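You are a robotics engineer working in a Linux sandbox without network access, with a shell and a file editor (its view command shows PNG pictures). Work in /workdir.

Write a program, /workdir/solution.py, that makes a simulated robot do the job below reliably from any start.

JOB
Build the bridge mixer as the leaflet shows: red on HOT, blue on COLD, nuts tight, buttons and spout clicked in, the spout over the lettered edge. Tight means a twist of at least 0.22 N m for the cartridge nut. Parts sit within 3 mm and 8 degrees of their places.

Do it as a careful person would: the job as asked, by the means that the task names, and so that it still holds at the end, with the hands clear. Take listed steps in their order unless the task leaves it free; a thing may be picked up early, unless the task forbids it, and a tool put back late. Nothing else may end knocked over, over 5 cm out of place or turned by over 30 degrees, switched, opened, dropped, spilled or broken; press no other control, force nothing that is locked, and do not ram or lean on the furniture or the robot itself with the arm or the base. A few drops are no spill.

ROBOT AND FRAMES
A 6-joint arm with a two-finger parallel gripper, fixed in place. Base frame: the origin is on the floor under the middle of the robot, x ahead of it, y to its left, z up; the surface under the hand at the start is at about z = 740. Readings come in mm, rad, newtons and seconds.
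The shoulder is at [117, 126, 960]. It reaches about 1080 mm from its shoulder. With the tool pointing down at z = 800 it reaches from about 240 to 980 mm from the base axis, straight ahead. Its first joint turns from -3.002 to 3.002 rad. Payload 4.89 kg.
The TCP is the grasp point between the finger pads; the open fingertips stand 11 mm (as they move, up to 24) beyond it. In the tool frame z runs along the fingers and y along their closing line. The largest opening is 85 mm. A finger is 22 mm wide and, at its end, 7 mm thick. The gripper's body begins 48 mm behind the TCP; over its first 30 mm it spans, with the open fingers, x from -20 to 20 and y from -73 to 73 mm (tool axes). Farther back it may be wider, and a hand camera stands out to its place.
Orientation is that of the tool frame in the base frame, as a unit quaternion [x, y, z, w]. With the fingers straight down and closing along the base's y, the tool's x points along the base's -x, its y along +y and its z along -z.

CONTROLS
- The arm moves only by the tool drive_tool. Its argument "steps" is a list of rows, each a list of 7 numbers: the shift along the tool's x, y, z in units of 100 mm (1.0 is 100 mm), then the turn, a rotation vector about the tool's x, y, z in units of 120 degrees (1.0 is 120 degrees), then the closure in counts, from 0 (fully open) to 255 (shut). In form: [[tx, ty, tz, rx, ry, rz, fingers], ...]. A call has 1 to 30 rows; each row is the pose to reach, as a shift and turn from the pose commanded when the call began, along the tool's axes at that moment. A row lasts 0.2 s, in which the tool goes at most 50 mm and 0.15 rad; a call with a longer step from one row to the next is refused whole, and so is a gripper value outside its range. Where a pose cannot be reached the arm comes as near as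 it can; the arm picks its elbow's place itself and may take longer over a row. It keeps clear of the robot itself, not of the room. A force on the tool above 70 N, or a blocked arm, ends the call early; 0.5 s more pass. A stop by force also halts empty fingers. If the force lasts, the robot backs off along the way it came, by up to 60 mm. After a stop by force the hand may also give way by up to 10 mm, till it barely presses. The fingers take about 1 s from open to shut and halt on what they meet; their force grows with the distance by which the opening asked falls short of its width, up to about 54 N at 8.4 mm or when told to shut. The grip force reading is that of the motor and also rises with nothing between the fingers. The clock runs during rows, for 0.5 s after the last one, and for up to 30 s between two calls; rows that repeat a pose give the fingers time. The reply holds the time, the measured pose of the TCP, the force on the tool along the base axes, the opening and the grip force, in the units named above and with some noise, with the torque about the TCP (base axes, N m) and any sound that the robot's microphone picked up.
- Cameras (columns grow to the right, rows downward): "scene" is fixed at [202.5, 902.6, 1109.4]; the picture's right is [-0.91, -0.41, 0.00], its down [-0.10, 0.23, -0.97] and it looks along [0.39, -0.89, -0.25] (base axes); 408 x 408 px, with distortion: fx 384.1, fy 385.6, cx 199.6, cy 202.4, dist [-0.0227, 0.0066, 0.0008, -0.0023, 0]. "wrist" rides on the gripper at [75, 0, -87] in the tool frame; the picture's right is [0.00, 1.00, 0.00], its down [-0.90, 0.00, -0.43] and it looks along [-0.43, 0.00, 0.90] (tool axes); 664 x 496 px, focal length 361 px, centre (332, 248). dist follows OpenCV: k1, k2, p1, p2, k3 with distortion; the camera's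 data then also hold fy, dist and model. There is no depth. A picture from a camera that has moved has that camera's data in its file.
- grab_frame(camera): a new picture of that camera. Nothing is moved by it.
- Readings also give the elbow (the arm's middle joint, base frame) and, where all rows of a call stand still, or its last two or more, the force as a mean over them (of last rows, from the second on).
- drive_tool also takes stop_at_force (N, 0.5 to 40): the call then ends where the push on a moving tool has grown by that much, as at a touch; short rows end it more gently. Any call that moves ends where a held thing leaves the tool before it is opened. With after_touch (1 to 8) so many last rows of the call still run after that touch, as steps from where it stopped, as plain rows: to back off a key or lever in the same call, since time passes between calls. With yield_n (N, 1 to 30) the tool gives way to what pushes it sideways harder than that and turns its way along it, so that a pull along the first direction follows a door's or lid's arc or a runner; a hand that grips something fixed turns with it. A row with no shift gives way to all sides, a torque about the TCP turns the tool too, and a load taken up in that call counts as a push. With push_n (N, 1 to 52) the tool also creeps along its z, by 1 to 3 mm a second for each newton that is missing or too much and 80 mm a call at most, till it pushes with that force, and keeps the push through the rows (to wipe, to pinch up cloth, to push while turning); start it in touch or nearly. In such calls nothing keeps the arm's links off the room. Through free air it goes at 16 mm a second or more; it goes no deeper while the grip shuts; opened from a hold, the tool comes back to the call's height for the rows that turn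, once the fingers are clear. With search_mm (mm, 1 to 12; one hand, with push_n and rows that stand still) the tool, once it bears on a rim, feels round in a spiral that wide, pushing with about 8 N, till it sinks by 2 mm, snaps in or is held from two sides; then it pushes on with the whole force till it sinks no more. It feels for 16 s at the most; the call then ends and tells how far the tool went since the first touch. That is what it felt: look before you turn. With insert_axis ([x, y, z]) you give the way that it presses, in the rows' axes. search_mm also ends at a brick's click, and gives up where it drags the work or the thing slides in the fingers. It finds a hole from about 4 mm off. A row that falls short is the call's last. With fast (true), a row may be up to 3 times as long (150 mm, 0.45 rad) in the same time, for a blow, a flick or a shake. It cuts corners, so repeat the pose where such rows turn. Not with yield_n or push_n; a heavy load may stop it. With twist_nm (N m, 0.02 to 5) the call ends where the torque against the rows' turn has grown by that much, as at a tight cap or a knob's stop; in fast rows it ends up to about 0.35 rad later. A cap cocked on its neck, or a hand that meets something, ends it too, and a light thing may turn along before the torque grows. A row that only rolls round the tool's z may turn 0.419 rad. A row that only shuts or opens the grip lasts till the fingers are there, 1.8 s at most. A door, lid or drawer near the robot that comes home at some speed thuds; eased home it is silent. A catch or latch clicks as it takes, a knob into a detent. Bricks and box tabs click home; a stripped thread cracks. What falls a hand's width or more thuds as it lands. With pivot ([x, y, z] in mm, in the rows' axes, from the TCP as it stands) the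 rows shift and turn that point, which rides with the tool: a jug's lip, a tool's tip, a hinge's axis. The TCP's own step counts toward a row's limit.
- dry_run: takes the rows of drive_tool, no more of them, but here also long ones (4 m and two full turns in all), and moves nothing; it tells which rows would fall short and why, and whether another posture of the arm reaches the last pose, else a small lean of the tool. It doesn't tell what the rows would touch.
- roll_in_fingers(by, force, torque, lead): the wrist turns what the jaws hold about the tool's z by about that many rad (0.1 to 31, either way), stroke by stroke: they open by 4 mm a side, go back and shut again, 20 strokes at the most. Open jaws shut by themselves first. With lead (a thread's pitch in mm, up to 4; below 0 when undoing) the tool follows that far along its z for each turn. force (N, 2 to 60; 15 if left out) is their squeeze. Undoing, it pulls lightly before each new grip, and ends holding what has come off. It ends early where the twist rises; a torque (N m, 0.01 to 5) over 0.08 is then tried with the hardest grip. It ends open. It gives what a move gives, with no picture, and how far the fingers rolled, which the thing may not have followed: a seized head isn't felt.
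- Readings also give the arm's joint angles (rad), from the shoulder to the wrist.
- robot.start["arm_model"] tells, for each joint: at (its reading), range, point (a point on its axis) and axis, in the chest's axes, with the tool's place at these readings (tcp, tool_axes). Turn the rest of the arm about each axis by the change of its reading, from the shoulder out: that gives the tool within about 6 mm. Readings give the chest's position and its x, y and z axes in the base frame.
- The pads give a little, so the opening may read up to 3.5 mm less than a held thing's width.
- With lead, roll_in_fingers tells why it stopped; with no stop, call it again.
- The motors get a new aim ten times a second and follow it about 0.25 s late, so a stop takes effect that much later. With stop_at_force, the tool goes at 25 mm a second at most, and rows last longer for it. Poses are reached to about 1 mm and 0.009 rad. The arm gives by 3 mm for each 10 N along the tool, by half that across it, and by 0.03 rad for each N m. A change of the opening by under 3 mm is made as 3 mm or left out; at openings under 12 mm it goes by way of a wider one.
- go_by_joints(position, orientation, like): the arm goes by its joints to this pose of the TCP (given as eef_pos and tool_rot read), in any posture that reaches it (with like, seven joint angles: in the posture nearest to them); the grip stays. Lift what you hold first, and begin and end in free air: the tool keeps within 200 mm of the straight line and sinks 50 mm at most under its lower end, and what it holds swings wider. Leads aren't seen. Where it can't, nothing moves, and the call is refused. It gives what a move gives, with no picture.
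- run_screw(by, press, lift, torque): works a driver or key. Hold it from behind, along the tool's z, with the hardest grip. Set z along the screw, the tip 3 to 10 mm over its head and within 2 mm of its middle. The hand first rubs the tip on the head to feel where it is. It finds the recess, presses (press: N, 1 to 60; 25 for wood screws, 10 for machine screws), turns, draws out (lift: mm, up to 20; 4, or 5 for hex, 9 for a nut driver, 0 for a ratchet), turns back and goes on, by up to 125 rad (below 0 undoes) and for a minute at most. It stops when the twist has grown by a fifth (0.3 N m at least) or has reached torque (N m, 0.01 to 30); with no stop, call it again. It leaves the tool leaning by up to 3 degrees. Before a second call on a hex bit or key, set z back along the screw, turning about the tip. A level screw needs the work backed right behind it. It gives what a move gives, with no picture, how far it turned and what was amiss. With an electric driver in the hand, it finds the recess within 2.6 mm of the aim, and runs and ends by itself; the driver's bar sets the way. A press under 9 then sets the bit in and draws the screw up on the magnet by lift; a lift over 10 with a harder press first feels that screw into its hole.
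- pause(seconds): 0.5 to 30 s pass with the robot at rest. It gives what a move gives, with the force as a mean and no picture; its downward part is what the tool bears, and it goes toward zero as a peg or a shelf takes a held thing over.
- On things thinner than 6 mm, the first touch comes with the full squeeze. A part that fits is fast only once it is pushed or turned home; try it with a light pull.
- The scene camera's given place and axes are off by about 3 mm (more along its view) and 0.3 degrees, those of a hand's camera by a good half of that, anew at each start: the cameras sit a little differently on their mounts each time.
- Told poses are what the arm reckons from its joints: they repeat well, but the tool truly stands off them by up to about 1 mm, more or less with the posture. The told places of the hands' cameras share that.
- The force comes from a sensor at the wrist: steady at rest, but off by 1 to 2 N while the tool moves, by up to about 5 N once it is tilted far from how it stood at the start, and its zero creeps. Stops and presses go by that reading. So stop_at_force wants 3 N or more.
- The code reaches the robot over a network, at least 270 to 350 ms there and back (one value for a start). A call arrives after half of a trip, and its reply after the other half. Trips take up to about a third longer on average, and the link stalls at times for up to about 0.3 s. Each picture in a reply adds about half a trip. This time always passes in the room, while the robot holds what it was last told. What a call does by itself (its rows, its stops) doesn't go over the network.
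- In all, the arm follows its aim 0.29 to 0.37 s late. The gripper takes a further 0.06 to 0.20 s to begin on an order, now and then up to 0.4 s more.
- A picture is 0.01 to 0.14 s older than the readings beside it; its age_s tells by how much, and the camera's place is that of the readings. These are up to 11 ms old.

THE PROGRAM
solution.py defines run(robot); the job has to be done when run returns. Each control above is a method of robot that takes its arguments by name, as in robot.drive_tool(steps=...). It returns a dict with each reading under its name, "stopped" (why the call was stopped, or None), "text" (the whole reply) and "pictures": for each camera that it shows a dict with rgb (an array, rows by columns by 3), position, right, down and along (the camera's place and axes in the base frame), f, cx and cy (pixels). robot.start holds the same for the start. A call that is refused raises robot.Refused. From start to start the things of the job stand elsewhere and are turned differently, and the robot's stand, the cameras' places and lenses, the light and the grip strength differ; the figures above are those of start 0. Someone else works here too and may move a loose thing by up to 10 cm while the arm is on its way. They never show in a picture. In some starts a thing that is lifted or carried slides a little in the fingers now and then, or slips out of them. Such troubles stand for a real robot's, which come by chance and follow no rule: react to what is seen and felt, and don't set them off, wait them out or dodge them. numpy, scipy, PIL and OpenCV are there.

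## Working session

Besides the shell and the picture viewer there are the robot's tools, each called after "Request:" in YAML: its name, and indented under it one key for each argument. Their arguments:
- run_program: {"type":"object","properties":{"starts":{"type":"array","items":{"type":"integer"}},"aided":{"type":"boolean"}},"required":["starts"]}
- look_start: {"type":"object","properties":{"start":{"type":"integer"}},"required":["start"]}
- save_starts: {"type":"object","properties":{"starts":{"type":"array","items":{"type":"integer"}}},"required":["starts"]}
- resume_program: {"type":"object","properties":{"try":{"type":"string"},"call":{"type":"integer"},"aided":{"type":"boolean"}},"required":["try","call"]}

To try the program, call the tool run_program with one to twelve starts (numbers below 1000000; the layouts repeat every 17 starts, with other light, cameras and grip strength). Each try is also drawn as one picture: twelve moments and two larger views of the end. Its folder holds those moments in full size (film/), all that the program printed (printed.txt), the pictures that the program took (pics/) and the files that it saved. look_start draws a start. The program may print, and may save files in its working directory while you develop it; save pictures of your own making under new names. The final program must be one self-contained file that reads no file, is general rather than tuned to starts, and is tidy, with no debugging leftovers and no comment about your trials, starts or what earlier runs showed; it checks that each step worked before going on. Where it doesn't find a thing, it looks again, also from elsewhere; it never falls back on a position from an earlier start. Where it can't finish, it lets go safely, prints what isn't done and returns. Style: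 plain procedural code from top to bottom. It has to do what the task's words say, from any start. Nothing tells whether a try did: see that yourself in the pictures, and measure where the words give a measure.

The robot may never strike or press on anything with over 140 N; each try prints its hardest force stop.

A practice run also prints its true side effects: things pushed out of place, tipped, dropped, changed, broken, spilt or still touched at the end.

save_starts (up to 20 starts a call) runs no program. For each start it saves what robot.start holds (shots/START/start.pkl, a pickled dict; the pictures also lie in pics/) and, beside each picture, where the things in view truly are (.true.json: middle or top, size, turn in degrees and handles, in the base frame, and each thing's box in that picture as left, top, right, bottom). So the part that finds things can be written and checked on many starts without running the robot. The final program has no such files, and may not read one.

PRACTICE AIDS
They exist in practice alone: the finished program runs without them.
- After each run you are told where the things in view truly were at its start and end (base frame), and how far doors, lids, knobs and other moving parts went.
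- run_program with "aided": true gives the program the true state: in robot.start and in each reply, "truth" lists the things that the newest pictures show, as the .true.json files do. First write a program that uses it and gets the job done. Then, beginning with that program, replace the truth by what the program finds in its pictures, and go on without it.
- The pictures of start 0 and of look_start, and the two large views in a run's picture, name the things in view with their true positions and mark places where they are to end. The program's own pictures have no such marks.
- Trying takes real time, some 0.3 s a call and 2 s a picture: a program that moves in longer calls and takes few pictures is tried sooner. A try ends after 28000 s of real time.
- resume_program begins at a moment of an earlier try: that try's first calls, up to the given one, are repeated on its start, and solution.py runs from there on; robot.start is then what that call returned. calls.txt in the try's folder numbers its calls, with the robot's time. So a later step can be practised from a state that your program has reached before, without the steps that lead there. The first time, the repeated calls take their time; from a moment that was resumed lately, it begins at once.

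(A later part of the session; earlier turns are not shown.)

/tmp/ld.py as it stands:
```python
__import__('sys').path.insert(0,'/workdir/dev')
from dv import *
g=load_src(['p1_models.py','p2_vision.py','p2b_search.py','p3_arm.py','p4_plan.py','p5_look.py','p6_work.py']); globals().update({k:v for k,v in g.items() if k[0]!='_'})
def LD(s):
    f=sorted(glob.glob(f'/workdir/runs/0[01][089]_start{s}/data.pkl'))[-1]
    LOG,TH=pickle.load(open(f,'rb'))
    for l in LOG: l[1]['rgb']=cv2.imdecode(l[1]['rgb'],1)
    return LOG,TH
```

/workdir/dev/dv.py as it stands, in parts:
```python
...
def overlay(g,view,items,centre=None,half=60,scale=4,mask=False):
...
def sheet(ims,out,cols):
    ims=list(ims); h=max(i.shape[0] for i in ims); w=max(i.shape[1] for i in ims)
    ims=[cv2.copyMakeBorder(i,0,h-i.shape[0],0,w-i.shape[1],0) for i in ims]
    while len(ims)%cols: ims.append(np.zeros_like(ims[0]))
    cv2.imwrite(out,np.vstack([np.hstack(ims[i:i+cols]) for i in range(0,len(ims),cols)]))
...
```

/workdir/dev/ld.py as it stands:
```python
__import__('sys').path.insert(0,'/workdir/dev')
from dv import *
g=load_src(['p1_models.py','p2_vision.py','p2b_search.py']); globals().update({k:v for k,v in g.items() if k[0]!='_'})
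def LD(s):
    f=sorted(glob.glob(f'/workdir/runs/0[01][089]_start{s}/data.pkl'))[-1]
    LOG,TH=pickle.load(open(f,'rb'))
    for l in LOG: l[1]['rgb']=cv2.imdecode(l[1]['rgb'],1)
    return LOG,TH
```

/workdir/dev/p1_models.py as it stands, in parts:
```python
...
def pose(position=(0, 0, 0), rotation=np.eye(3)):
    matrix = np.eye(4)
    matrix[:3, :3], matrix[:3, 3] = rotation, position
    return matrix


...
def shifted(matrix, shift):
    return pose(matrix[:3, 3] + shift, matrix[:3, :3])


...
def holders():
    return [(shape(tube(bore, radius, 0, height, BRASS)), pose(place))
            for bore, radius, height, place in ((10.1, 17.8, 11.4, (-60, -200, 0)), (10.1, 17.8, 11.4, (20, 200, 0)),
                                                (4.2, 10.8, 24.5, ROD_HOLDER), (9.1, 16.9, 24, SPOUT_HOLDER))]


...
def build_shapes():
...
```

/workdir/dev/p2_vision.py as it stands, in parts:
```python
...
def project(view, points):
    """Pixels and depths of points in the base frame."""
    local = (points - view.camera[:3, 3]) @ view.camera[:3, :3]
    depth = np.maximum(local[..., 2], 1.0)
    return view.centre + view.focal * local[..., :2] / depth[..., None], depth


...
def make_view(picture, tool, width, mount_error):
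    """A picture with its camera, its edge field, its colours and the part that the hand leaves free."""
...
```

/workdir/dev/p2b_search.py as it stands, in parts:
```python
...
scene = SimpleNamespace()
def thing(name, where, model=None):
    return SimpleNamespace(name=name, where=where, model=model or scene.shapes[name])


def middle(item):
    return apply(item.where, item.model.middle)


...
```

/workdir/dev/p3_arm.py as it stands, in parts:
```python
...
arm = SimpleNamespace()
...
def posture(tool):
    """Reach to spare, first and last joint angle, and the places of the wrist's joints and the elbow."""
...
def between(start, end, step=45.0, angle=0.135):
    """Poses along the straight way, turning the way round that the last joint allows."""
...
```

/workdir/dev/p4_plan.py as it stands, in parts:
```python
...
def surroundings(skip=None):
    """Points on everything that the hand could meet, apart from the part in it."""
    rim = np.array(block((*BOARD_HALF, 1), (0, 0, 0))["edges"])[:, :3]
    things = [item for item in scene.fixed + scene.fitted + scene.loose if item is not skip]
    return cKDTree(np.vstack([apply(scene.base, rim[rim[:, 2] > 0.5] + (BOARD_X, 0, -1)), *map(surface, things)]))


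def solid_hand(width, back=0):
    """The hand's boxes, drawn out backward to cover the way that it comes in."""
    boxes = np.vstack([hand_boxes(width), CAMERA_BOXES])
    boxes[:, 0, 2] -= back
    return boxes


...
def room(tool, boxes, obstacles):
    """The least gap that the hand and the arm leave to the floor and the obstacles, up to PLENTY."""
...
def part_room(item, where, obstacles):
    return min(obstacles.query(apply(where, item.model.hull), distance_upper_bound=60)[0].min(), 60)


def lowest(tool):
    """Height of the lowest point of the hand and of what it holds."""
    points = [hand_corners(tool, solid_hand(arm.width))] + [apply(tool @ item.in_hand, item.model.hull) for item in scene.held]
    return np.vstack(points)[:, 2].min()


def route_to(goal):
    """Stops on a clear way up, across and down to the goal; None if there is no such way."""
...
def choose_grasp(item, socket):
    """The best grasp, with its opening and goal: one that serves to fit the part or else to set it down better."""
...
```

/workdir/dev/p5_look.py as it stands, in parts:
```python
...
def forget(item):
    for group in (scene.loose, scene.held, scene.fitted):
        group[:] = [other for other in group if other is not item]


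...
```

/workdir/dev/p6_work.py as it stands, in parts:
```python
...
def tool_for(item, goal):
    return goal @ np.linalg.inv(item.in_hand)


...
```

Request:
run_program:
  starts: [1,2]
  aided: true

```text
start 1: the program crashed; ended at 822 s after 376 calls; force stops 0; side effects: mixer spout is still touched; picture: runs/011_start1/film.png
truly, at the start (base frame, mm): red cartridge middle [618.0, -317.0, 775.0], turned 173.0 degrees; tap shroud middle [636.0, 415.0, 757.0], turned -126.0 degrees; cross handle middle [740.0, 385.0, 757.0], turned -164.0 degrees; blue cartridge middle [749.0, 159.0, 787.0], turned 155.0 degrees; tap shroud middle [849.0, -14.0, 769.0], turned -111.0 degrees; cross handle middle [799.0, -319.0, 752.0], turned 35.0 degrees; flow limiter middle [660.0, -219.0, 760.0], turned 110.0 degrees; spout ring middle [852.0, 394.0, 748.0], turned -168.0 degrees; lift rod middle [835.0, -165.0, 793.0], turned -90.0 degrees; cartridge nut middle [537.0, 267.0, 755.0], turned -24.0 degrees; red button middle [784.0, -39.0, 758.0], turned -92.0 degrees; cartridge nut middle [539.0, -209.0, 755.0], turned 107.0 degrees; blue button middle [723.0, 223.0, 758.0], turned -34.0 degrees; swan-neck spout middle [838.0, 286.0, 819.0], turned 0.0 degrees; mixer base middle [660.0, 35.0, 789.0], turned -90.0 degrees; mixer board middle [710.0, 35.0, 758.0], turned -90.0 degrees
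truly, at the end (base frame, mm): tap shroud middle [660.0, -43.0, 827.0], turned 160.0 degrees; cross handle middle [660.0, 113.0, 855.0], turned -180.0 degrees; tap shroud middle [660.0, 113.0, 827.0], turned -110.0 degrees; cross handle middle [661.0, -43.0, 855.0], turned -89.0 degrees; spout ring middle [660.0, 34.0, 818.0], turned 14.0 degrees; lift rod middle [694.0, 35.0, 815.0], turned -95.0 degrees; red button middle [660.0, 113.0, 871.0], turned -78.0 degrees; blue button middle [660.0, -43.0, 871.0], turned -65.0 degrees; swan-neck spout middle [838.0, 286.0, 914.0], turned -1.0 degrees; mixer leaflet middle [993.0, 35.0, 873.0], turned -88.0 degrees; mixer board middle [710.0, 35.0, 758.0], turned -90.0 degrees; mixer base middle [660.0, 35.0, 789.0], turned -90.0 degrees
handle: stopped in row 7: the held thing left the tool; the commanded pose is now the measured one
ring: stopped in row 6: the held thing left the tool; the commanded pose is now the measured one
spout: there is no clear way
Traceback (most recent call last):
  File "solution.py", line 1484, in do_step
    if fit_part(name, socket):
       ~~~~~~~~^^^^^^^^^^^^^^
  File "solution.py", line 1440, in fit_part
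    lower(item, line_up(item, grasp))
                ~~~~~~~^^^^^^^^^^^^^
  File "solution.py", line 1317, in line_up
    travel(tool_for(item, shifted(goal, height)))
    ~~~~~~^^^^^^^^^^^^^^^^^^^^^^^^^^^^^^^^^^^^^^^
  File "solution.py", line 1067, in travel
    require(stops, "there is no clear way")
    ~~~~~~~^^^^^^^^^^^^^^^^^^^^^^^^^^^^^^^^
  File "solution.py", line 1062, in require
    raise RuntimeError(trouble)
RuntimeError: there is no clear way

During handling of the above exception, another exception occurred:

Traceback (most recent call last):
  File "solution.py", line 1501, in run
    do_step(name, scene.base @ pose(place))
    ~~~~~~~^^^^^^^^^^^^^^^^^^^^^^^^^^^^^^^^
  File "solution.py", line 1488, in do_step
    recover()
    ~~~~~~~^^
  File "solution.py", line 1465, in recover
    set_down(item, found[1])
                   ~~~~~^^^
TypeError: 'NoneType' object is not subscriptable

start 2: the program crashed; ended at 588 s after 259 calls; force stops 0; side effects: mixer button hot is still touched; picture: runs/011_start2/film.png
truly, at the start (base frame, mm): red cartridge middle [556.0, -80.0, 787.0], turned 150.0 degrees; tap shroud middle [571.0, 498.0, 763.0], turned -21.0 degrees; cross handle middle [705.0, 508.0, 749.0], turned -125.0 degrees; blue cartridge middle [744.0, 120.0, 787.0], turned 103.0 degrees; tap shroud middle [830.0, 72.0, 769.0], turned -13.0 degrees; cross handle middle [831.0, -124.0, 761.0], turned 154.0 degrees; flow limiter middle [772.0, -196.0, 760.0], turned -91.0 degrees; spout ring middle [762.0, 384.0, 760.0], turned -107.0 degrees; lift rod middle [835.0, -65.0, 793.0], turned -90.0 degrees; cartridge nut middle [559.0, 359.0, 760.0], turned 95.0 degrees; red button middle [801.0, -21.0, 758.0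], turned 40.0 degrees; cartridge nut middle [526.0, 11.0, 748.0], turned -63.0 degrees; blue button middle [826.0, 306.0, 758.0], turned 72.0 degrees; swan-neck spout middle [829.0, 517.0, 757.0], turned 67.0 degrees; mixer base middle [660.0, 135.0, 789.0], turned -90.0 degrees
truly, at the end (base frame, mm): red cartridge middle [660.0, 213.0, 835.0], turned 89.0 degrees; tap shroud middle [661.0, 57.0, 827.0], turned 61.0 degrees; cross handle middle [660.0, 214.0, 855.0], turned -180.0 degrees; blue cartridge middle [660.0, 57.0, 835.0], turned 91.0 degrees; tap shroud middle [659.0, 214.0, 827.0], turned 10.0 degrees; cross handle middle [660.0, 58.0, 855.0], turned 90.0 degrees; flow limiter middle [772.0, -196.0, 760.0], turned -91.0 degrees; spout ring middle [762.0, 384.0, 760.0], turned -107.0 degrees; lift rod middle [835.0, -65.0, 793.0], turned -90.0 degrees; red button middle [660.0, 213.0, 958.0], turned 40.0 degrees; blue button middle [826.0, 306.0, 758.0], turned 72.0 degrees; swan-neck spout middle [829.0, 517.0, 757.0], turned 67.0 degrees; mixer base middle [660.0, 135.0, 789.0], turned -90.0 degrees; mixer board middle [710.0, 135.0, 758.0], turned -90.0 degrees; mixer leaflet middle [985.0, 127.0, 873.0], turned -90.0 degrees
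shroud: the shroud has moved
red button: the red button slid too far in the fingers
Traceback (most recent call last):
  File "solution.py", line 1484, in do_step
    if fit_part(name, socket):
       ~~~~~~~~^^^^^^^^^^^^^^
  File "solution.py", line 1440, in fit_part
    lower(item, line_up(item, grasp))
                ~~~~~~~^^^^^^^^^^^^^
  File "solution.py", line 1328, in line_up
    require(placing(held, [(0, goal)], surroundings(), 0.1), f"the {item.name} slid too far in the fingers")
    ~~~~~~~^^^^^^^^^^^^^^^^^^^^^^^^^^^^^^^^^^^^^^^^^^^^^^^^^^^^^^^^^^^^^^^^^^^^^^^^^^^^^^^^^^^^^^^^^^^^^^^^^
  File "solution.py", line 1062, in require
    raise RuntimeError(trouble)
RuntimeError: the red button slid too far in the fingers

During handling of the above exception, another exception occurred:

Traceback (most recent call last):
  File "solution.py", line 1501, in run
    do_step(name, scene.base @ pose(place))
    ~~~~~~~^^^^^^^^^^^^^^^^^^^^^^^^^^^^^^^^
  File "solution.py", line 1488, in do_step
    recover()
    ~~~~~~~^^
  File "solution.py", line 1465, in recover
    set_down(item, found[1])
                   ~~~~~^^^
TypeError: 'NoneType' object is not subscriptable
```

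```bash
cd /workdir; cut -c1-230 runs/011_start1/log.txt; du -sh runs/011_start1
```

```text
   3 p0 KEY stopped
   3 p0 KEY text
   3 p0 KEY clock
   3 p0 KEY eef_pos
   3 p0 KEY tool_rot
   3 p0 KEY contact_force
   3 p0 KEY torque
   3 p0 KEY grip_width
   3 p0 KEY finger_force
   3 p0 KEY joint angles
   3 p0 KEY elbow
   3 p0 KEY joints allow a turn about the tool's z of
   3 p0 KEY chest position
   3 p0 KEY chest axes
   3 p0 KEY truth
   3 p0 KEY pictures
  24 p8 base (660.4 34.9 752.1) mount (-1.8 -0.1 1.6) leaflet (901.8 34.8 740.1)
  36 p8 KEY mean force
  84 p23 stock missing [] real 144
  84 p23 ===== red cartridge
 122 p25 inspect red cartridge 0.55 0.54 0.54 moved (-0.3 0.1 0.0) ERR(0.5 -0.0 0.1) tilt 0/0 yaw-1
 122 p25 grasp direct w8 p0 l0 o16 (618.5 -317.0 775.1)
 126 p26 near red cartridge 0.51 0.54 moved (0.2 0.0 0.0) ERR(0.6 -0.0 0.1) tilt 0/0 yaw-1
 130 p26 in (-0.2 -0.1 0.5) None
 132 p26 width 8.10 8
 138 p27 hold w8.1 q0.33 ERR(1.3 -0.1 0.4) tilt 0/0 yaw+0 firm (0.2 -0.1 0.1)(0.0 0.2 -0.0) q0.40 slid (-4.0 -0.0 9.1)(0.1 18.0 -0.4) q0.40
 138 p27 base shift (-0.1 0.1 0.0) 0.67
 140 p27 above (0.1 -0.3 -0.5)
 143 p27 KEY stopped in row 1
 143 p27 lowered -0.40 (0.7 0.2) (-0.6 1.0 0.4) stopped in row 1: the force on the tool changed by as much as was asked; the commanded pose now lies on the row's line, as far along as the tool got
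 146 p28 sits red cartridge 0.51 0.29 (-0.1 0.0 -1.3) moved (0.0 0.0 0.0) ERR(0.4 -0.0 0.4) tilt 0/0 yaw-1
 146 p28 ===== blue cartridge
 153 p30 inspect blue cartridge 0.58 0.58 0.58 moved (-0.3 0.0 -0.1) ERR(0.2 -0.0 0.1) tilt 0/0 yaw+0
 153 p30 grasp direct w8 p0 l0 o16 (749.2 159.0 787.1)
 157 p31 near blue cartridge 0.50 0.56 moved (0.0 -0.1 0.0) ERR(0.2 -0.1 0.1) tilt 0/0 yaw-2
 161 p31 in (-0.1 0.4 -0.5) None
 162 p31 width 8.10 8
 168 p32 hold w8.1 q0.49 ERR(-0.2 -0.4 0.4) tilt 0/1 yaw+0 firm (-0.1 -0.0 -0.0)(0.0 -0.0 0.0) q0.46 slid (-0.4 -0.0 0.3)(0.0 0.2 0.0) q0.44
 168 p32 base shift (-0.3 0.1 0.0) 0.65
 170 p32 above (0.6 0.1 -0.2)
 173 p32 lowered -0.16 (0.3 0.2) (0.2 0.3 0.4) stopped in row 1: the force on the tool changed by as much as was asked; the commanded pose now lies on the row's line, as far along as the tool got
 175 p33 sits blue cartridge 0.49 0.74 (-0.0 -0.0 -1.0) moved (0.0 0.0 0.0) ERR(0.4 -0.1 0.8) tilt 0/0 yaw+0
 175 p33 ===== nut
 182 p35 inspect nut 0.66 0.66 0.66 moved (-0.3 0.0 0.4) ERR(0.1 0.3 -0.5) tilt 26/26
 182 p35 grasp direct w34 p0 l26 o16 (537.1 267.3 754.5)
 188 p36 near nut 0.60 0.64 moved (0.0 -0.0 0.1) ERR(0.1 0.3 -0.4) tilt 25/26
 191 p36 in (-0.0 0.4 -0.3) None
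 193 p36 width 34.00 34
 198 p37 hold w34.0 q0.42 ERR(0.4 -0.6 0.1) tilt 0/0 firm (0.1 -0.0 0.1)(0.0 -0.3 0.0) q0.46 slid (-0.0 -0.1 0.1)(0.0 -1.4 0.0) q0.46
 198 p37 base shift (-0.2 0.1 0.0) 0.66
 201 p37 above (0.7 0.4 -0.7)
 204 p37 KEY stopped in row 3
 204 p37 lowered -0.23 (-0.2 0.4) (0.2 0.6 0.5) stopped in row 3: the force on the tool changed by as much as was asked; the commanded pose now lies on the row's line, as far along as the tool got
 220 p37 stroke False 5.90 -0.05 (0.3 0.2 -1.1) 23.80 None
 235 p37 stroke False 5.90 -0.06 (0.0 -0.1 -2.5) 29.70 None
 248 p37 stroke False 5.90 -0.02 (0.0 -0.1 -3.8) 22.30 None
 258 p37 KEY stopped in row 5
 258 p37 stroke False 1.28 0.37 (0.1 0.1 -2.0) 24.50 stopped in row 5: the torque grew by the amount asked; the commanded pose is now the measured one
 265 p37 stroke True 0.00 0.17 (0.0 -0.1 0.1) 62.80 stopped in row 3: the torque grew by the amount asked; the commanded pose is now the measured one
 268 p38 sits nut 0.61 0.84 (-0.1 -0.0 0.3) moved (0.0 0.0 0.0) ERR(0.4 -0.0 1.0) tilt 0/0
 268 p38 ===== nut
 276 p40 inspect nut 0.63 0.63 0.63 moved (-0.2 0.4 0.1) ERR(0.7 -0.5 0.5) tilt 30/29
 276 p40 grasp direct w34 p0 l30 o16 (539.7 -209.5 755.5)
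 282 p41 near nut 0.65 0.63 moved (-0.1 -0.0 0.1) ERR(0.6 -0.5 0.7) tilt 29/29
 285 p41 in (-0.8 -0.5 -0.3) None
 287 p41 width 33.10 34
 292 p42 hold w33.1 q0.36 ERR(0.5 -0.2 0.8) tilt 0/1 firm (0.3 -0.0 0.2)(0.0 -0.4 0.0) q0.57 slid (0.2 -0.1 0.4)(0.0 -0.8 0.0) q0.58
 292 p42 base shift (-0.3 -0.0 0.0) 0.64
 295 p42 above (0.9 -0.8 -0.5)
 298 p42 lowered 0.13 (0.1 0.1) (-0.7 0.8 0.3) stopped in row 3: the force on the tool changed by as much as was asked; the commanded pose now lies on the row's line, as far along as the tool got
 314 p42 stroke False 5.90 -0.02 (0.4 0.3 -1.4) 23.10 None
 327 p42 stroke False 5.91 -0.02 (0.2 0.6 -1.1) 20.10 None
 341 p42 stroke False 5.89 -0.07 (-1.2 0.4 -3.9) 19.60 None
 352 p42 KEY stopped in row 6
 352 p42 stroke False 1.62 0.17 (-0.2 -0.3 -1.5) 21.80 stopped in row 6: the torque grew by the amount asked; the commanded pose is now the measured one
 359 p42 KEY stopped in row 4
 359 p42 stroke True 0.05 0.46 (0.8 0.1 0.8) 62.20 stopped in row 4: the torque grew by the amount asked; the commanded pose is now the measured one
 362 p43 sits nut 0.57 0.39 (-0.1 0.0 -0.3) moved (0.0 0.0 0.0) ERR(0.4 -0.0 0.6) tilt 0/0
 362 p43 ===== shroud
 371 p45 inspect shroud 0.49 0.49 0.48 moved (-0.3 0.5 0.3) ERR(0.4 0.3 0.1) tilt 0/0
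 371 p45 grasp direct w42 p0 l0 o16 (849.4 -13.7 769.1)
 378 p46 near shroud 0.54 0.51 moved (-0.0 -0.1 -0.0) ERR(0.4 0.3 0.1) tilt 0/0
 381 p46 in (0.1 0.7 0.6) None
 383 p46 width 41.60 42
 389 p47 hold w41.6 q0.39 ERR(0.9 0.5 0.2) tilt 0/0 firm (0.2 -0.1 0.1)(0.0 -0.1 0.0) q0.50 slid (0.5 -0.1 -0.3)(0.0 -0.9 -0.0) q0.51
 389 p47 base shift (-0.5 0.1 0.0) 0.68
 391 p47 above (0.6 0.0 0.2)
 395 p47 lowered -0.22 (0.8 -0.0) (0.1 1.1 0.1) stopped in row 3: the force on the tool changed by as much as was asked; the commanded pose now lies on the row's line, as far along as the tool got
 398 p48 sits shroud 0.45 -0.24 (0.1 0.0 0.3) moved (0.0 0.0 0.0) ERR(0.4 -0.0 -0.2) tilt 0/0
 398 p48 ===== shroud
 406 p50 inspect shroud 0.51 0.53 0.52 moved (-0.1 0.3 0.1) ERR(0.2 0.2 0.1) tilt 0/0
 406 p50 grasp direct w42 p0 l0 o16 (636.2 415.2 757.1)
 413 p51 near shroud 0.51 0.52 moved (0.0 -0.0 -0.0) ERR(0.2 0.2 0.1) tilt 0/0
 416 p51 in (0.2 -0.2 0.3) None
 418 p51 width 42.10 42
 426 p52 hold w42.1 q0.40 ERR(0.1 -0.3 0.9) tilt 0/0 firm (0.2 -0.1 0.1)(0.0 -0.0 -0.0) q0.49 slid (0.2 -0.1 0.0)(0.0 -0.2 0.0) q0.51
 426 p52 base shift (-0.4 -0.2 0.0) 0.65
 428 p52 above (0.5 0.2 0.1)
 432 p52 lowered 0.40 (-0.3 0.2) (0.0 0.3 0.6) stopped in row 3: the force on the tool changed by as much as was asked; the commanded pose now lies on the row's line, as far along as the tool got
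 435 p53 sits shroud 0.47 -0.42 (-0.0 0.0 -75.2) moved (0.0 0.0 0.0) ERR(0.4 -0.0 -0.3) tilt 0/0
 435 p53 ===== handle
 444 p55 inspect handle 0.48 0.48 0.48 moved (0.3 0.9 -0.5) ERR(0.3 0.2 -0.5) tilt 28/29 yaw+0
 444 p55 grasp direct w36 p7 l22 o16 (740.3 385.2 756.5)
 449 p56 near handle 0.55 0.49 moved (-0.1 -0.1 0.0) ERR(0.2 0.1 -0.5) tilt 28/29 yaw+0
 452 p56 in (-0.3 0.3 0.5) None
 454 p56 width 36.10 36
 459 p57 hold w35.6 q0.25 ERR(0.3 0.4 -0.9) tilt 0/2 yaw+0 firm (0.3 -0.0 0.2)(-0.0 -0.6 0.2) q0.38 slid (0.5 -0.1 -0.3)(-0.0 -3.2 0.3) q0.54
 459 p57 base shift (-0.3 0.0 -0.0) 0.61
 462 p57 above (0.5 0.4 0.5)
 464 p57 lowered -0.31 (0.3 0.4) (0.7 0.8 0.4) stopped in row 1: the force on the tool changed by as much as was asked; the commanded pose now lies on the row's line, as far along as the tool got
 467 p58 sits handle 0.52 0.02 (-0.0 -0.0 -0.1) moved (0.0 0.0 0.0) ERR(0.4 -0.1 0.1) tilt 0/0 yaw+0
 467 p58 ===== handle
 474 p60 inspect handle 0.42 0.42 0.42 moved (-0.0 -0.3 -0.7) ERR(0.2 -0.7 -0.3) tilt 18/19 yaw+0
 474 p60 grasp direct w36 p0 l18 o16 (799.2 -319.7 751.7)
 480 p61 near handle 0.47 0.44 moved (-0.0 0.2 0.1) ERR(0.2 -0.5 -0.1) tilt 19/19 yaw+0
 483 p61 in (0.2 -0.8 -0.2) None
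 485 p61 width 35.60 36
 490 p61 STOP stopped in row 7: the held thing left the tool; the commanded pose is now the measured one (739.3 -210.4 891.0)
 490 p61 KEY stopped in row 7
 505 p66 stock missing [] real 870
 513 p68 inspect handle 0.58 0.58 0.58 moved (-0.3 0.1 0.5) ERR(0.4 -0.7 0.1) tilt 0/180 yaw+0
 513 p68 grasp direct w36 p0 l0 o16 (772.4 -167.7 761.1)
 518 p69 near handle 0.49 0.53 moved (-0.2 0.1 -0.0) ERR(0.2 -0.6 0.0) tilt 0/180 yaw+0
 521 p69 in (0.1 -0.1 -0.5) None
 523 p69 width 36.10 36
 528 p70 hold w35.6 q0.13 ERR(0.0 -0.3 -1.2) tilt 0/176 yaw+0 firm (-0.4 -0.0 -0.3)(0.0 0.0 -0.4) q0.21 slid (-0.2 -0.1 -1.4)(0.0 -0.3 0.9) q0.35
 528 p70 base shift (-0.1 -0.1 0.0) 0.58
 531 p70 above (0.1 0.3 -0.3)
 533 p70 lowered -0.05 (0.2 0.1) (1.2 -0.2 -3.6) stopped in row 1: the force on the tool changed by as much as was asked; the commanded pose now lies on the row's line, as far along as the tool got
 535 p71 sits handle 0.49 0.55 (-0.0 0.0 0.5) moved (0.0 0.0 0.0) ERR(-0.6 -0.0 0.6) tilt 0/180 yaw+0
 535 p71 ===== red button
 542 p73 inspect red button 0.74 0.74 0.73 moved (-0.0 0.1 0.1) ERR(0.4 0.0 0.5) tilt 0/0
 542 p73 grasp direct w21 p0 l0 o16 (784.4 -39.0 758.5)
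 549 p74 near red button 0.66 0.72 moved (-0.1 0.0 -0.0) ERR(0.4 0.1 0.5) tilt 0/0
 553 p74 in (0.2 0.4 0.1) None
 554 p74 width 20.50 21
 560 p75 hold w20.5 q0.45 ERR(0.5 0.4 0.1) tilt 0/0 firm (0.1 0.0 0.1)(-0.0 0.0 -0.0) q0.47 slid (-1.0 -0.0 1.6)(0.0 -0.7 0.0) q0.58
 560 p75 base shift (-0.5 0.1 0.0) 0.66
 562 p75 above (0.1 -0.1 -0.1)
 564 p75 TEXT ['heard: snap']
 564 p75 KEY heard
 564 p75 lowered -1.62 (1.4 -0.0) (4.6 -0.4 -3.1) stopped in row 1: the force on the tool changed by as much as was asked; the commanded pose now lies on the row's line, as far along as the tool got
 572 p75 touch (-0.5 -0.3 1.2)
 575 p75 pressed (-0.1 0.0 -0.5) (-11.8 0.4 50.8)
 579 p76 sits red button 0.59 -0.77 (0.0 0.0 15.4) moved (0.0 0.0 0.0) ERR(0.4 -0.1 -0.8) tilt 0/0
 579 p76 ===== blue button
 585 p78 inspect blue button 0.75 0.73 0.73 moved (-0.2 0.0 -0.2) ERR(0.2 0.1 0.5) tilt 0/0
 585 p78 grasp direct w21 p0 l0 o16 (723.2 223.1 758.5)
 591 p79 near blue button 0.76 0.76 moved (0.0 -0.0 -0.0) ERR(0.2 0.1 0.5) tilt 0/0
 595 p79 in (-0.2 0.4 0.3) None
 596 p79 width 20.70 21
 602 p80 hold w20.7 q0.44 ERR(0.3 -0.2 0.2) tilt 0/0 firm (-0.1 0.0 -0.0)(-0.0 0.1 -0.0) q0.47 slid (-1.0 -0.0 1.2)(0.0 -0.0 0.0) q0.56
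 602 p80 base shift (-0.1 0.0 0.0) 0.64
 605 p80 above (-0.6 -0.3 0.4)
 606 p80 lowered -0.06 (0.8 -0.4) (-0.1 0.0 0.0) stopped in row 1: the force on the tool changed by as much as was asked; the commanded pose now lies on the row's line, as far along as the tool got
 614 p80 touch (-0.8 0.4 0.5)
 617 p80 TEXT ['heard: snap']
 617 p80 pressed (0.2 0.0 -1.6) (-11.3 3.3 48.9)
 621 p81 sits blue button 0.54 0.29 (0.0 0.0 -15.0) moved (0.0 0.0 0.0) ERR(0.3 -0.0 0.3) tilt 0/0
 621 p81 ===== limiter
 627 p83 inspect limiter 0.64 0.64 0.63 moved (-0.6 0.2 0.2) ERR(0.4 0.0 0.4) tilt 0/0
 627 p83 grasp direct w18 p0 l0 o16 (660.4 -219.0 760.4)
 659 p84 near limiter 0.65 0.65 moved (0.1 -0.0 -0.0) ERR(0.5 -0.0 0.4) tilt 0/0
 663 p84 in (0.1 0.1 -0.4) None
 664 p84 width 17.70 18
 671 p85 hold w17.7 q0.39 ERR(0.7 0.0 0.3) tilt 0/0 firm (0.3 -0.0 0.2)(-0.0 -0.1 -0.0) q0.54 slid (-0.0 -0.1 0.8)(-0.0 1.1 0.0) q0.53
 671 p85 base shift (-0.4 -0.0 -0.0) 0.61
 674 p85 above (0.0 -0.6 -0.3)
 675 p85 lowered 0.31 (0.1 -0.6) (0.1 0.5 0.1) None
 681 p87 sits limiter 0.43 45.42 (0.1 0.0 14.8) moved (0.0 0.0 0.0) ERR(0.4 -0.1 45.3) tilt 0/0
 681 p87 ===== ring
 690 p89 inspect ring 0.54 0.54 0.54 moved (0.2 0.3 -0.5) ERR(0.3 0.2 -0.6) tilt 0/0
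 690 p89 grasp direct w35 p0 l0 o16 (852.3 394.2 747.4)
 698 p90 near ring 0.62 0.53 moved (-0.2 0.1 0.6) ERR(0.1 0.3 0.1) tilt 0/0
 701 p90 in (0.1 0.4 -0.0) None
 703 p90 width 34.70 35.60
 707 p90 STOP stopped in row 6: the held thing left the tool; the commanded pose is now the measured one (806.5 345.6 897.1)
 723 p95 stock missing [] real 1240
 731 p97 inspect ring 0.57 0.57 0.57 moved (-0.3 0.4 0.5) ERR(-0.1 -0.1 0.1) tilt 0/180
 731 p97 grasp direct w35 p0 l0 o16 (834.9 395.9 748.1)
 738 p98 near ring 0.63 0.60 moved (-0.1 -0.0 0.0) ERR(-0.1 -0.1 0.1) tilt 0/180
 742 p98 in (-0.4 -0.2 -0.7) None
 743 p98 width 35.60 35.60
 754 p99 hold w34.7 q0.42 ERR(-0.1 0.3 1.1) tilt 0/180 firm (0.0 -0.1 0.2)(0.0 0.6 -0.0) q0.51 slid (-0.1 -0.1 0.4)(0.0 1.0 0.0) q0.56
 754 p99 base shift (-0.1 0.2 -0.0) 0.57
 756 p99 above (-0.5 -0.9 -0.4)
 758 p99 lowered 0.12 (-0.3 -0.6) (0.2 0.8 -0.1) stopped in row 1: the force on the tool changed by as much as was asked; the commanded pose now lies on the row's line, as far along as the tool got
 762 p100 sits ring 0.49 1.93 (0.0 -0.1 -0.3) moved (0.0 0.0 0.0) ERR(0.4 0.9 2.0) tilt 0/180
 762 p100 ===== lift rod
 770 p102 inspect lift rod 0.44 0.44 0.44 moved (-0.2 0.2 -0.4) ERR(0.4 0.0 0.6) tilt 0/0
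 770 p102 grasp direct w13 p0 l0 o16 (835.4 -165.0 793.6)
 775 p103 near lift rod 0.44 0.46 moved (0.0 -0.1 0.0) ERR(0.4 -0.1 0.6) tilt 0/0
 778 p103 in (0.4 -0.0 0.1) None
 780 p103 width 14.00 13.80
 786 p104 hold w14.0 q0.34 ERR(0.6 -0.6 -0.1) tilt 0/1 firm (0.0 -0.0 0.0)(-0.0 -0.3 -0.0) q0.39 slid (-0.7 -0.0 0.5)(-0.1 -0.9 -0.0) q0.43
 786 p104 base shift (0.0 -0.1 -0.0) 0.62
 788 p104 above (0.1 -0.6 -0.4)
 791 p104 lowered 0.27 (0.9 -0.2) (-0.2 0.1 0.2) stopped in row 1: the force on the tool changed by as much as was asked; the commanded pose now lies on the row's line, as far along as the tool got
 794 p105 sits lift rod 0.42 2.40 (0.2 0.1 -0.2) moved (0.0 0.0 0.0) ERR(-1.2 -0.2 2.7) tilt 0/0
 794 p105 ===== spout
 801 p107 inspect spout 0.53 0.54 0.54 moved (0.4 -0.1 -0.6) ERR(0.6 0.0 -1.4) tilt 3/3
 801 p107 grasp direct w17 p7 l4 o16 (838.6 286.0 817.6)
 811 p108 near spout 0.28 0.47 moved (-0.1 0.0 0.2) ERR(0.5 0.0 -1.2) tilt 3/3
 814 p108 in (0.3 0.3 0.4) None
 817 p108 width 17.90 17.70
101M	runs/011_start1
```

```bash
cd /workdir; cat > dev/lg.sh <<'E'
#!/bin/bash
grep -v " KEY " runs/$1/log.txt | sed -E 's/stopped in row ([0-9]+): the force on the tool changed.*/F\1/; s/stopped in row ([0-9]+): the torque grew.*/T\1/; s/; the commanded pose.*//' | cut -c1-200
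E
chmod +x dev/lg.sh; dev/lg.sh 011_start2 | grep -E "hold|stroke|shroud|button|lowered|TEXT|STOP"; cat > dev/rp.py <<'E'
exec(open('/tmp/ld.py').read())
scene.shapes=build_shapes(); HOLD=holders()
def V(run,k,restore=True):
    d=pickle.load(open(f'/workdir/runs/{run}/v{k:03d}.pkl','rb')); p=dict(d['meta'],rgb=cv2.imdecode(d['jpg'],1))
    if restore:
        scene.base=d['base']; arm.shoulder=np.array([60,0,960.]); arm.tool=arm.aim=d['tool']; arm.width=d['width']; arm.mount_error=d['mount']
        for key,items in d['state'].items():
            out=[]; h=0
            for n,w,ih in items:
                it=thing(n,w,HOLD[h][0] if n=='holder' else None); h+=n=='holder'; it.in_hand=ih; out.append(it)
            setattr(scene,key,out)
    v=make_view(p,d['tool'],d['width'],d['mount']); v.truth=d['truth']; v.tool=d['tool']; return v
def crop(v,point,half=60,scale=4,items=()):
    return overlay(g,v,list(items),project(v,np.array(point,float))[0],half,scale)
E
cat > /tmp/t6.py <<'E'
exec(open('/workdir/dev/rp.py').read())
ims=[]
for run,k,n,p in (('011_start1',67,'',(772,-167,761)),('011_start1',69,'',(772,-167,761)),('011_start1',55,'',(740,385,757)),('011_start1',58,'',(660,113,855)),('011_start1',71,'',(660,-43,855)),
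  ('011_start1',97,'',(835,396,748)),('011_start1',98,'',(835,396,748)),('011_start1',89,'',(852,394,748)),('011_start1',90,'',(852,394,748)),('011_start1',87,'',(660,35,810))):
    v=V(run,k); ims.append(crop(v,p,70,3))
sheet(ims,'/tmp/o.png',5)
E
python3 /tmp/t6.py
```

```text
 143 p27 hold w8.1 q0.37 ERR(-0.1 1.0 -0.3) tilt 0/0 yaw+0 firm (0.0 -0.0 -0.0)(0.0 0.2 0.0) q0.41 slid (-0.2 -0.1 0.3)(0.0 0.5 -0.0) q0.39
 148 p27 lowered -0.08 (0.9 0.3) (0.8 0.2 0.8) F1
 173 p32 hold w8.1 q0.36 ERR(0.2 0.3 -0.5) tilt 0/0 yaw+0 firm (-0.2 -0.0 -0.1)(0.0 0.2 -0.0) q0.36 slid (-0.6 -0.1 0.6)(0.0 0.7 -0.0) q0.38
 178 p32 lowered -0.10 (1.0 0.2) (-2.8 0.9 16.5) None
 211 p37 hold w33.9 q0.48 ERR(0.1 0.6 -0.4) tilt 0/0 firm (-0.2 -0.0 -0.1)(0.0 -0.3 0.0) q0.54 slid (-0.2 -0.0 -0.5)(0.0 -1.6 0.0) q0.57
 217 p37 lowered 0.16 (0.5 0.4) (-0.2 -0.7 1.5) F3
 234 p37 stroke False 5.90 -0.04 (-0.1 -0.1 -1.7) 16.40 None
 248 p37 stroke False 5.90 -0.01 (-0.1 -0.1 -2.1) 17.00 None
 261 p37 stroke False 5.90 -0.03 (-0.0 -0.1 -2.4) 17.60 None
 272 p37 stroke False 1.27 0.11 (0.1 0.0 -1.9) 19.20 T5
 281 p37 stroke True 0.18 -0.04 (-0.0 -0.1 0.3) 45.70 T8
 309 p42 hold w34.4 q0.53 ERR(0.6 0.4 0.5) tilt 0/0 firm (0.1 -0.0 0.0)(0.0 -0.3 0.0) q0.58 slid (0.0 -0.1 -0.2)(0.0 -1.6 0.0) q0.58
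 314 p42 lowered 0.22 (-0.2 0.0) (0.6 0.3 1.1) F3
 331 p42 stroke False 5.90 -0.03 (0.6 0.2 -1.4) 16.60 None
 345 p42 stroke False 5.90 -0.03 (-0.5 0.1 -2.9) 17.50 None
 359 p42 stroke False 5.90 -0.03 (0.1 -0.2 -2.7) 17.70 None
 369 p42 stroke False 1.33 -0.04 (0.4 0.0 -2.0) 13.90 T5
 376 p42 stroke True 0.03 0.70 (0.1 0.1 0.0) 46.20 T3
 380 p43 ===== shroud
 389 p45 inspect shroud 0.53 0.52 0.52 moved (-0.4 0.2 -0.5) ERR(0.4 0.9 0.1) tilt 0/0
 397 p46 near shroud 0.03 0.34 moved (0.0 0.0 -0.0) ERR(47.4 55.9 0.1) tilt 0/0
 403 p48 inspect shroud 0.03 0.10 0.10 moved (13.3 19.4 8.8) ERR(60.6 75.3 8.9) tilt 107/0
 425 p54 inspect shroud 0.43 0.44 0.44 moved (-0.2 -0.1 -0.4) ERR(0.6 0.1 0.1) tilt 0/0
 431 p55 near shroud 0.54 0.47 moved (0.3 -0.1 -0.0) ERR(0.8 0.0 0.1) tilt 0/0
 443 p56 hold w41.2 q0.39 ERR(0.6 1.1 -0.4) tilt 0/0 firm (0.2 -0.1 0.1)(-0.0 -0.0 0.0) q0.48 slid (0.9 -0.1 -0.8)(-0.0 -1.4 -0.0) q0.52
 449 p56 lowered -0.42 (0.3 0.6) (0.4 0.2 1.4) F3
 452 p57 sits shroud 0.26 2.33 (-0.0 0.0 29.9) moved (0.0 0.0 0.0) ERR(1.0 -0.3 2.5) tilt 0/0
 452 p57 ===== shroud
 461 p59 inspect shroud 0.66 0.67 0.67 moved (0.3 -0.1 0.3) ERR(-0.0 0.7 -0.7) tilt 17/18
 468 p60 near shroud 0.55 0.59 moved (-0.1 -0.2 0.4) ERR(-0.1 0.5 -0.3) tilt 17/18
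 482 p61 hold w41.7 q0.32 ERR(0.2 0.6 -0.1) tilt 0/0 firm (0.2 -0.1 0.2)(0.0 -0.1 0.0) q0.53 slid (0.7 -0.1 -0.4)(0.1 -1.3 0.1) q0.61
 489 p61 lowered 0.54 (1.1 0.1) (-0.7 0.3 1.2) F3
 492 p62 sits shroud 0.49 0.37 (-0.1 -0.0 75.0) moved (0.0 0.0 0.0) ERR(-0.2 0.6 0.5) tilt 0/0
 517 p66 hold w36.1 q0.31 ERR(0.1 -0.1 -0.4) tilt 0/0 yaw+0 firm (-0.3 -0.1 -0.2)(-0.0 -0.0 -0.1) q0.53 slid (-0.4 -0.1 -0.1)(-0.0 -0.6 -0.1) q0.56
 522 p66 lowered -0.01 (0.7 0.6) (0.3 0.4 1.3) F1
 550 p71 hold w36.1 q0.42 ERR(1.0 0.8 -0.1) tilt 0/0 yaw+0 firm (0.2 -0.1 0.1)(-0.0 -0.1 -0.2) q0.56 slid (0.1 -0.1 0.2)(-0.0 -0.5 -0.2) q0.58
 555 p71 lowered -0.36 (-0.2 0.6) (0.1 -0.1 0.9) F1
 558 p72 ===== red button
 567 p74 inspect red button 0.76 0.76 0.75 moved (0.0 0.1 0.7) ERR(1.1 0.7 0.5) tilt 0/0
 573 p75 near red button 0.66 0.73 moved (-0.1 -0.1 -0.0) ERR(1.0 0.7 0.5) tilt 0/0
 585 p76 hold w20.7 q0.39 ERR(0.4 0.2 0.3) tilt 0/0 firm (-0.1 -0.0 -0.1)(0.0 0.0 0.0) q0.47 slid (4.4 -0.0 -4.8)(0.0 -28.4 0.1) q0.67
```

View /tmp/o.png

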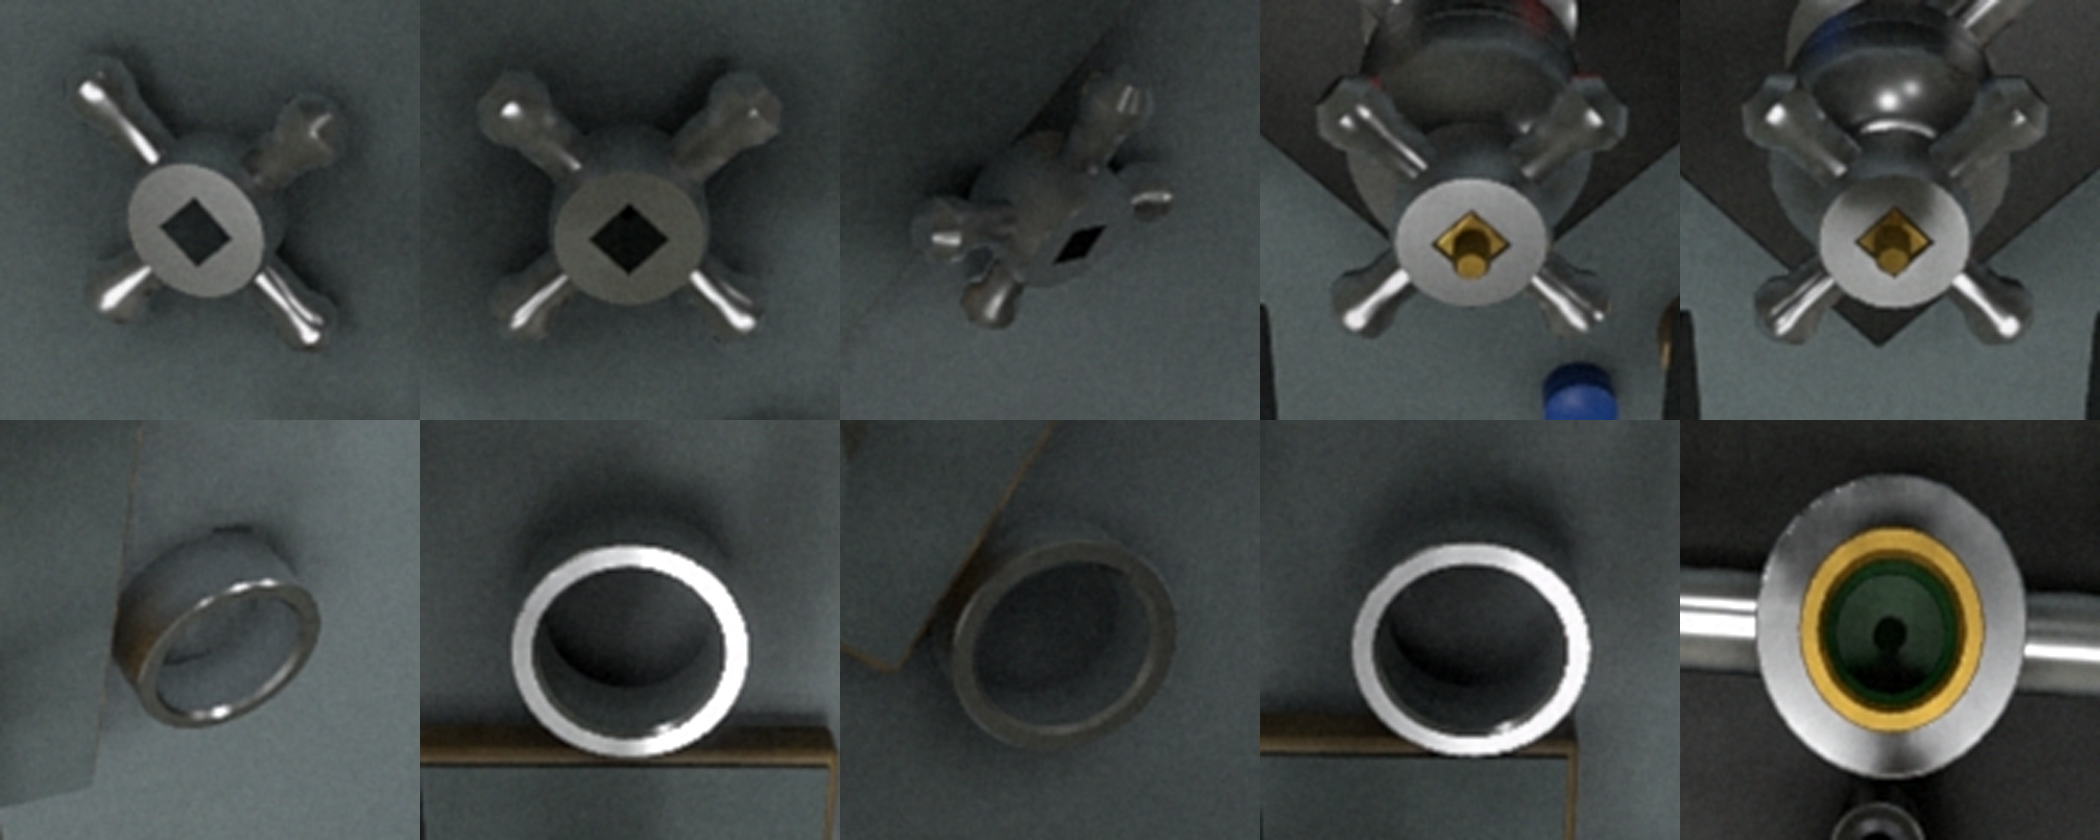

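```bash
cd /workdir; export OMP_NUM_THREADS=1 OPENBLAS_NUM_THREADS=1; cat > /tmp/t6.py <<'E'
exec(open('/workdir/dev/rp.py').read())
ims=[];im2=[]
for run,k in (('011_start1',75),('011_start1',80),('011_start2',76),('011_start1',27),('011_start1',104)):
    v=V(run,k); it=scene.held[0]; ims.append(crop(v,middle(it),70,3)); im2.append(crop(v,middle(it),70,3,[(it.model,it.where)]))
im3=[]
for run,k,n in (('011_start1',72,'red button'),('011_start1',74,'red button'),('011_start1',77,'blue button'),('011_start1',79,'blue button'),('011_start2',73,'red button')):
    v=V(run,k); it=[x for x in scene.loose if x.name==n][0]; im3.append(crop(v,middle(it),35,6,[(it.model,it.where)]))
sheet(ims+im2+im3,'/tmp/o.png',5)
v=V('011_start1',108); it=[x for x in scene.loose if x.name=='spout'][0]
G=choose_grasp(it,scene.base); forget(it); scene.held=[it]; it.in_hand=np.linalg.inv(G.tool); arm.aim=shifted(it.where@G.tool,35*Z); arm.width=17.9
goal=tool_for(it,shifted(G.goal,43.5*Z)); ob=surroundings(); bx=solid_hand(arm.width)
print(posture(arm.aim).roll,posture(goal).roll,posture(goal).spare,posture(arm.aim).spare,lowest(arm.aim),lowest(goal))
print([round(room(t,bx,ob),1) for t in between(arm.aim,shifted(arm.aim,100*Z),20)])
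print([(round(room(t,bx,ob),1),round(part_room(it,t@it.in_hand,ob),1)) for t in between(shifted(goal,100*Z),goal,20)])
print(route_to(goal) is not None)
E
python3 /tmp/t6.py
```

```text
-1.3131377813512792 -0.1533324583553764 244.77442624181242 55.51666255596558 788.1616913833503 846.0735556349903
[np.float64(20.0), np.float64(20.0), np.float64(20.0), np.float64(20.0), np.float64(20.0)]
[(np.float64(20.0), 60), (np.float64(20.0), np.float64(56.8)), (np.float64(20.0), np.float64(41.4)), (np.float64(20.0), np.float64(27.6)), (np.float64(20.0), np.float64(17.1)), (np.float64(20.0), np.float64(0.6))]
False
```

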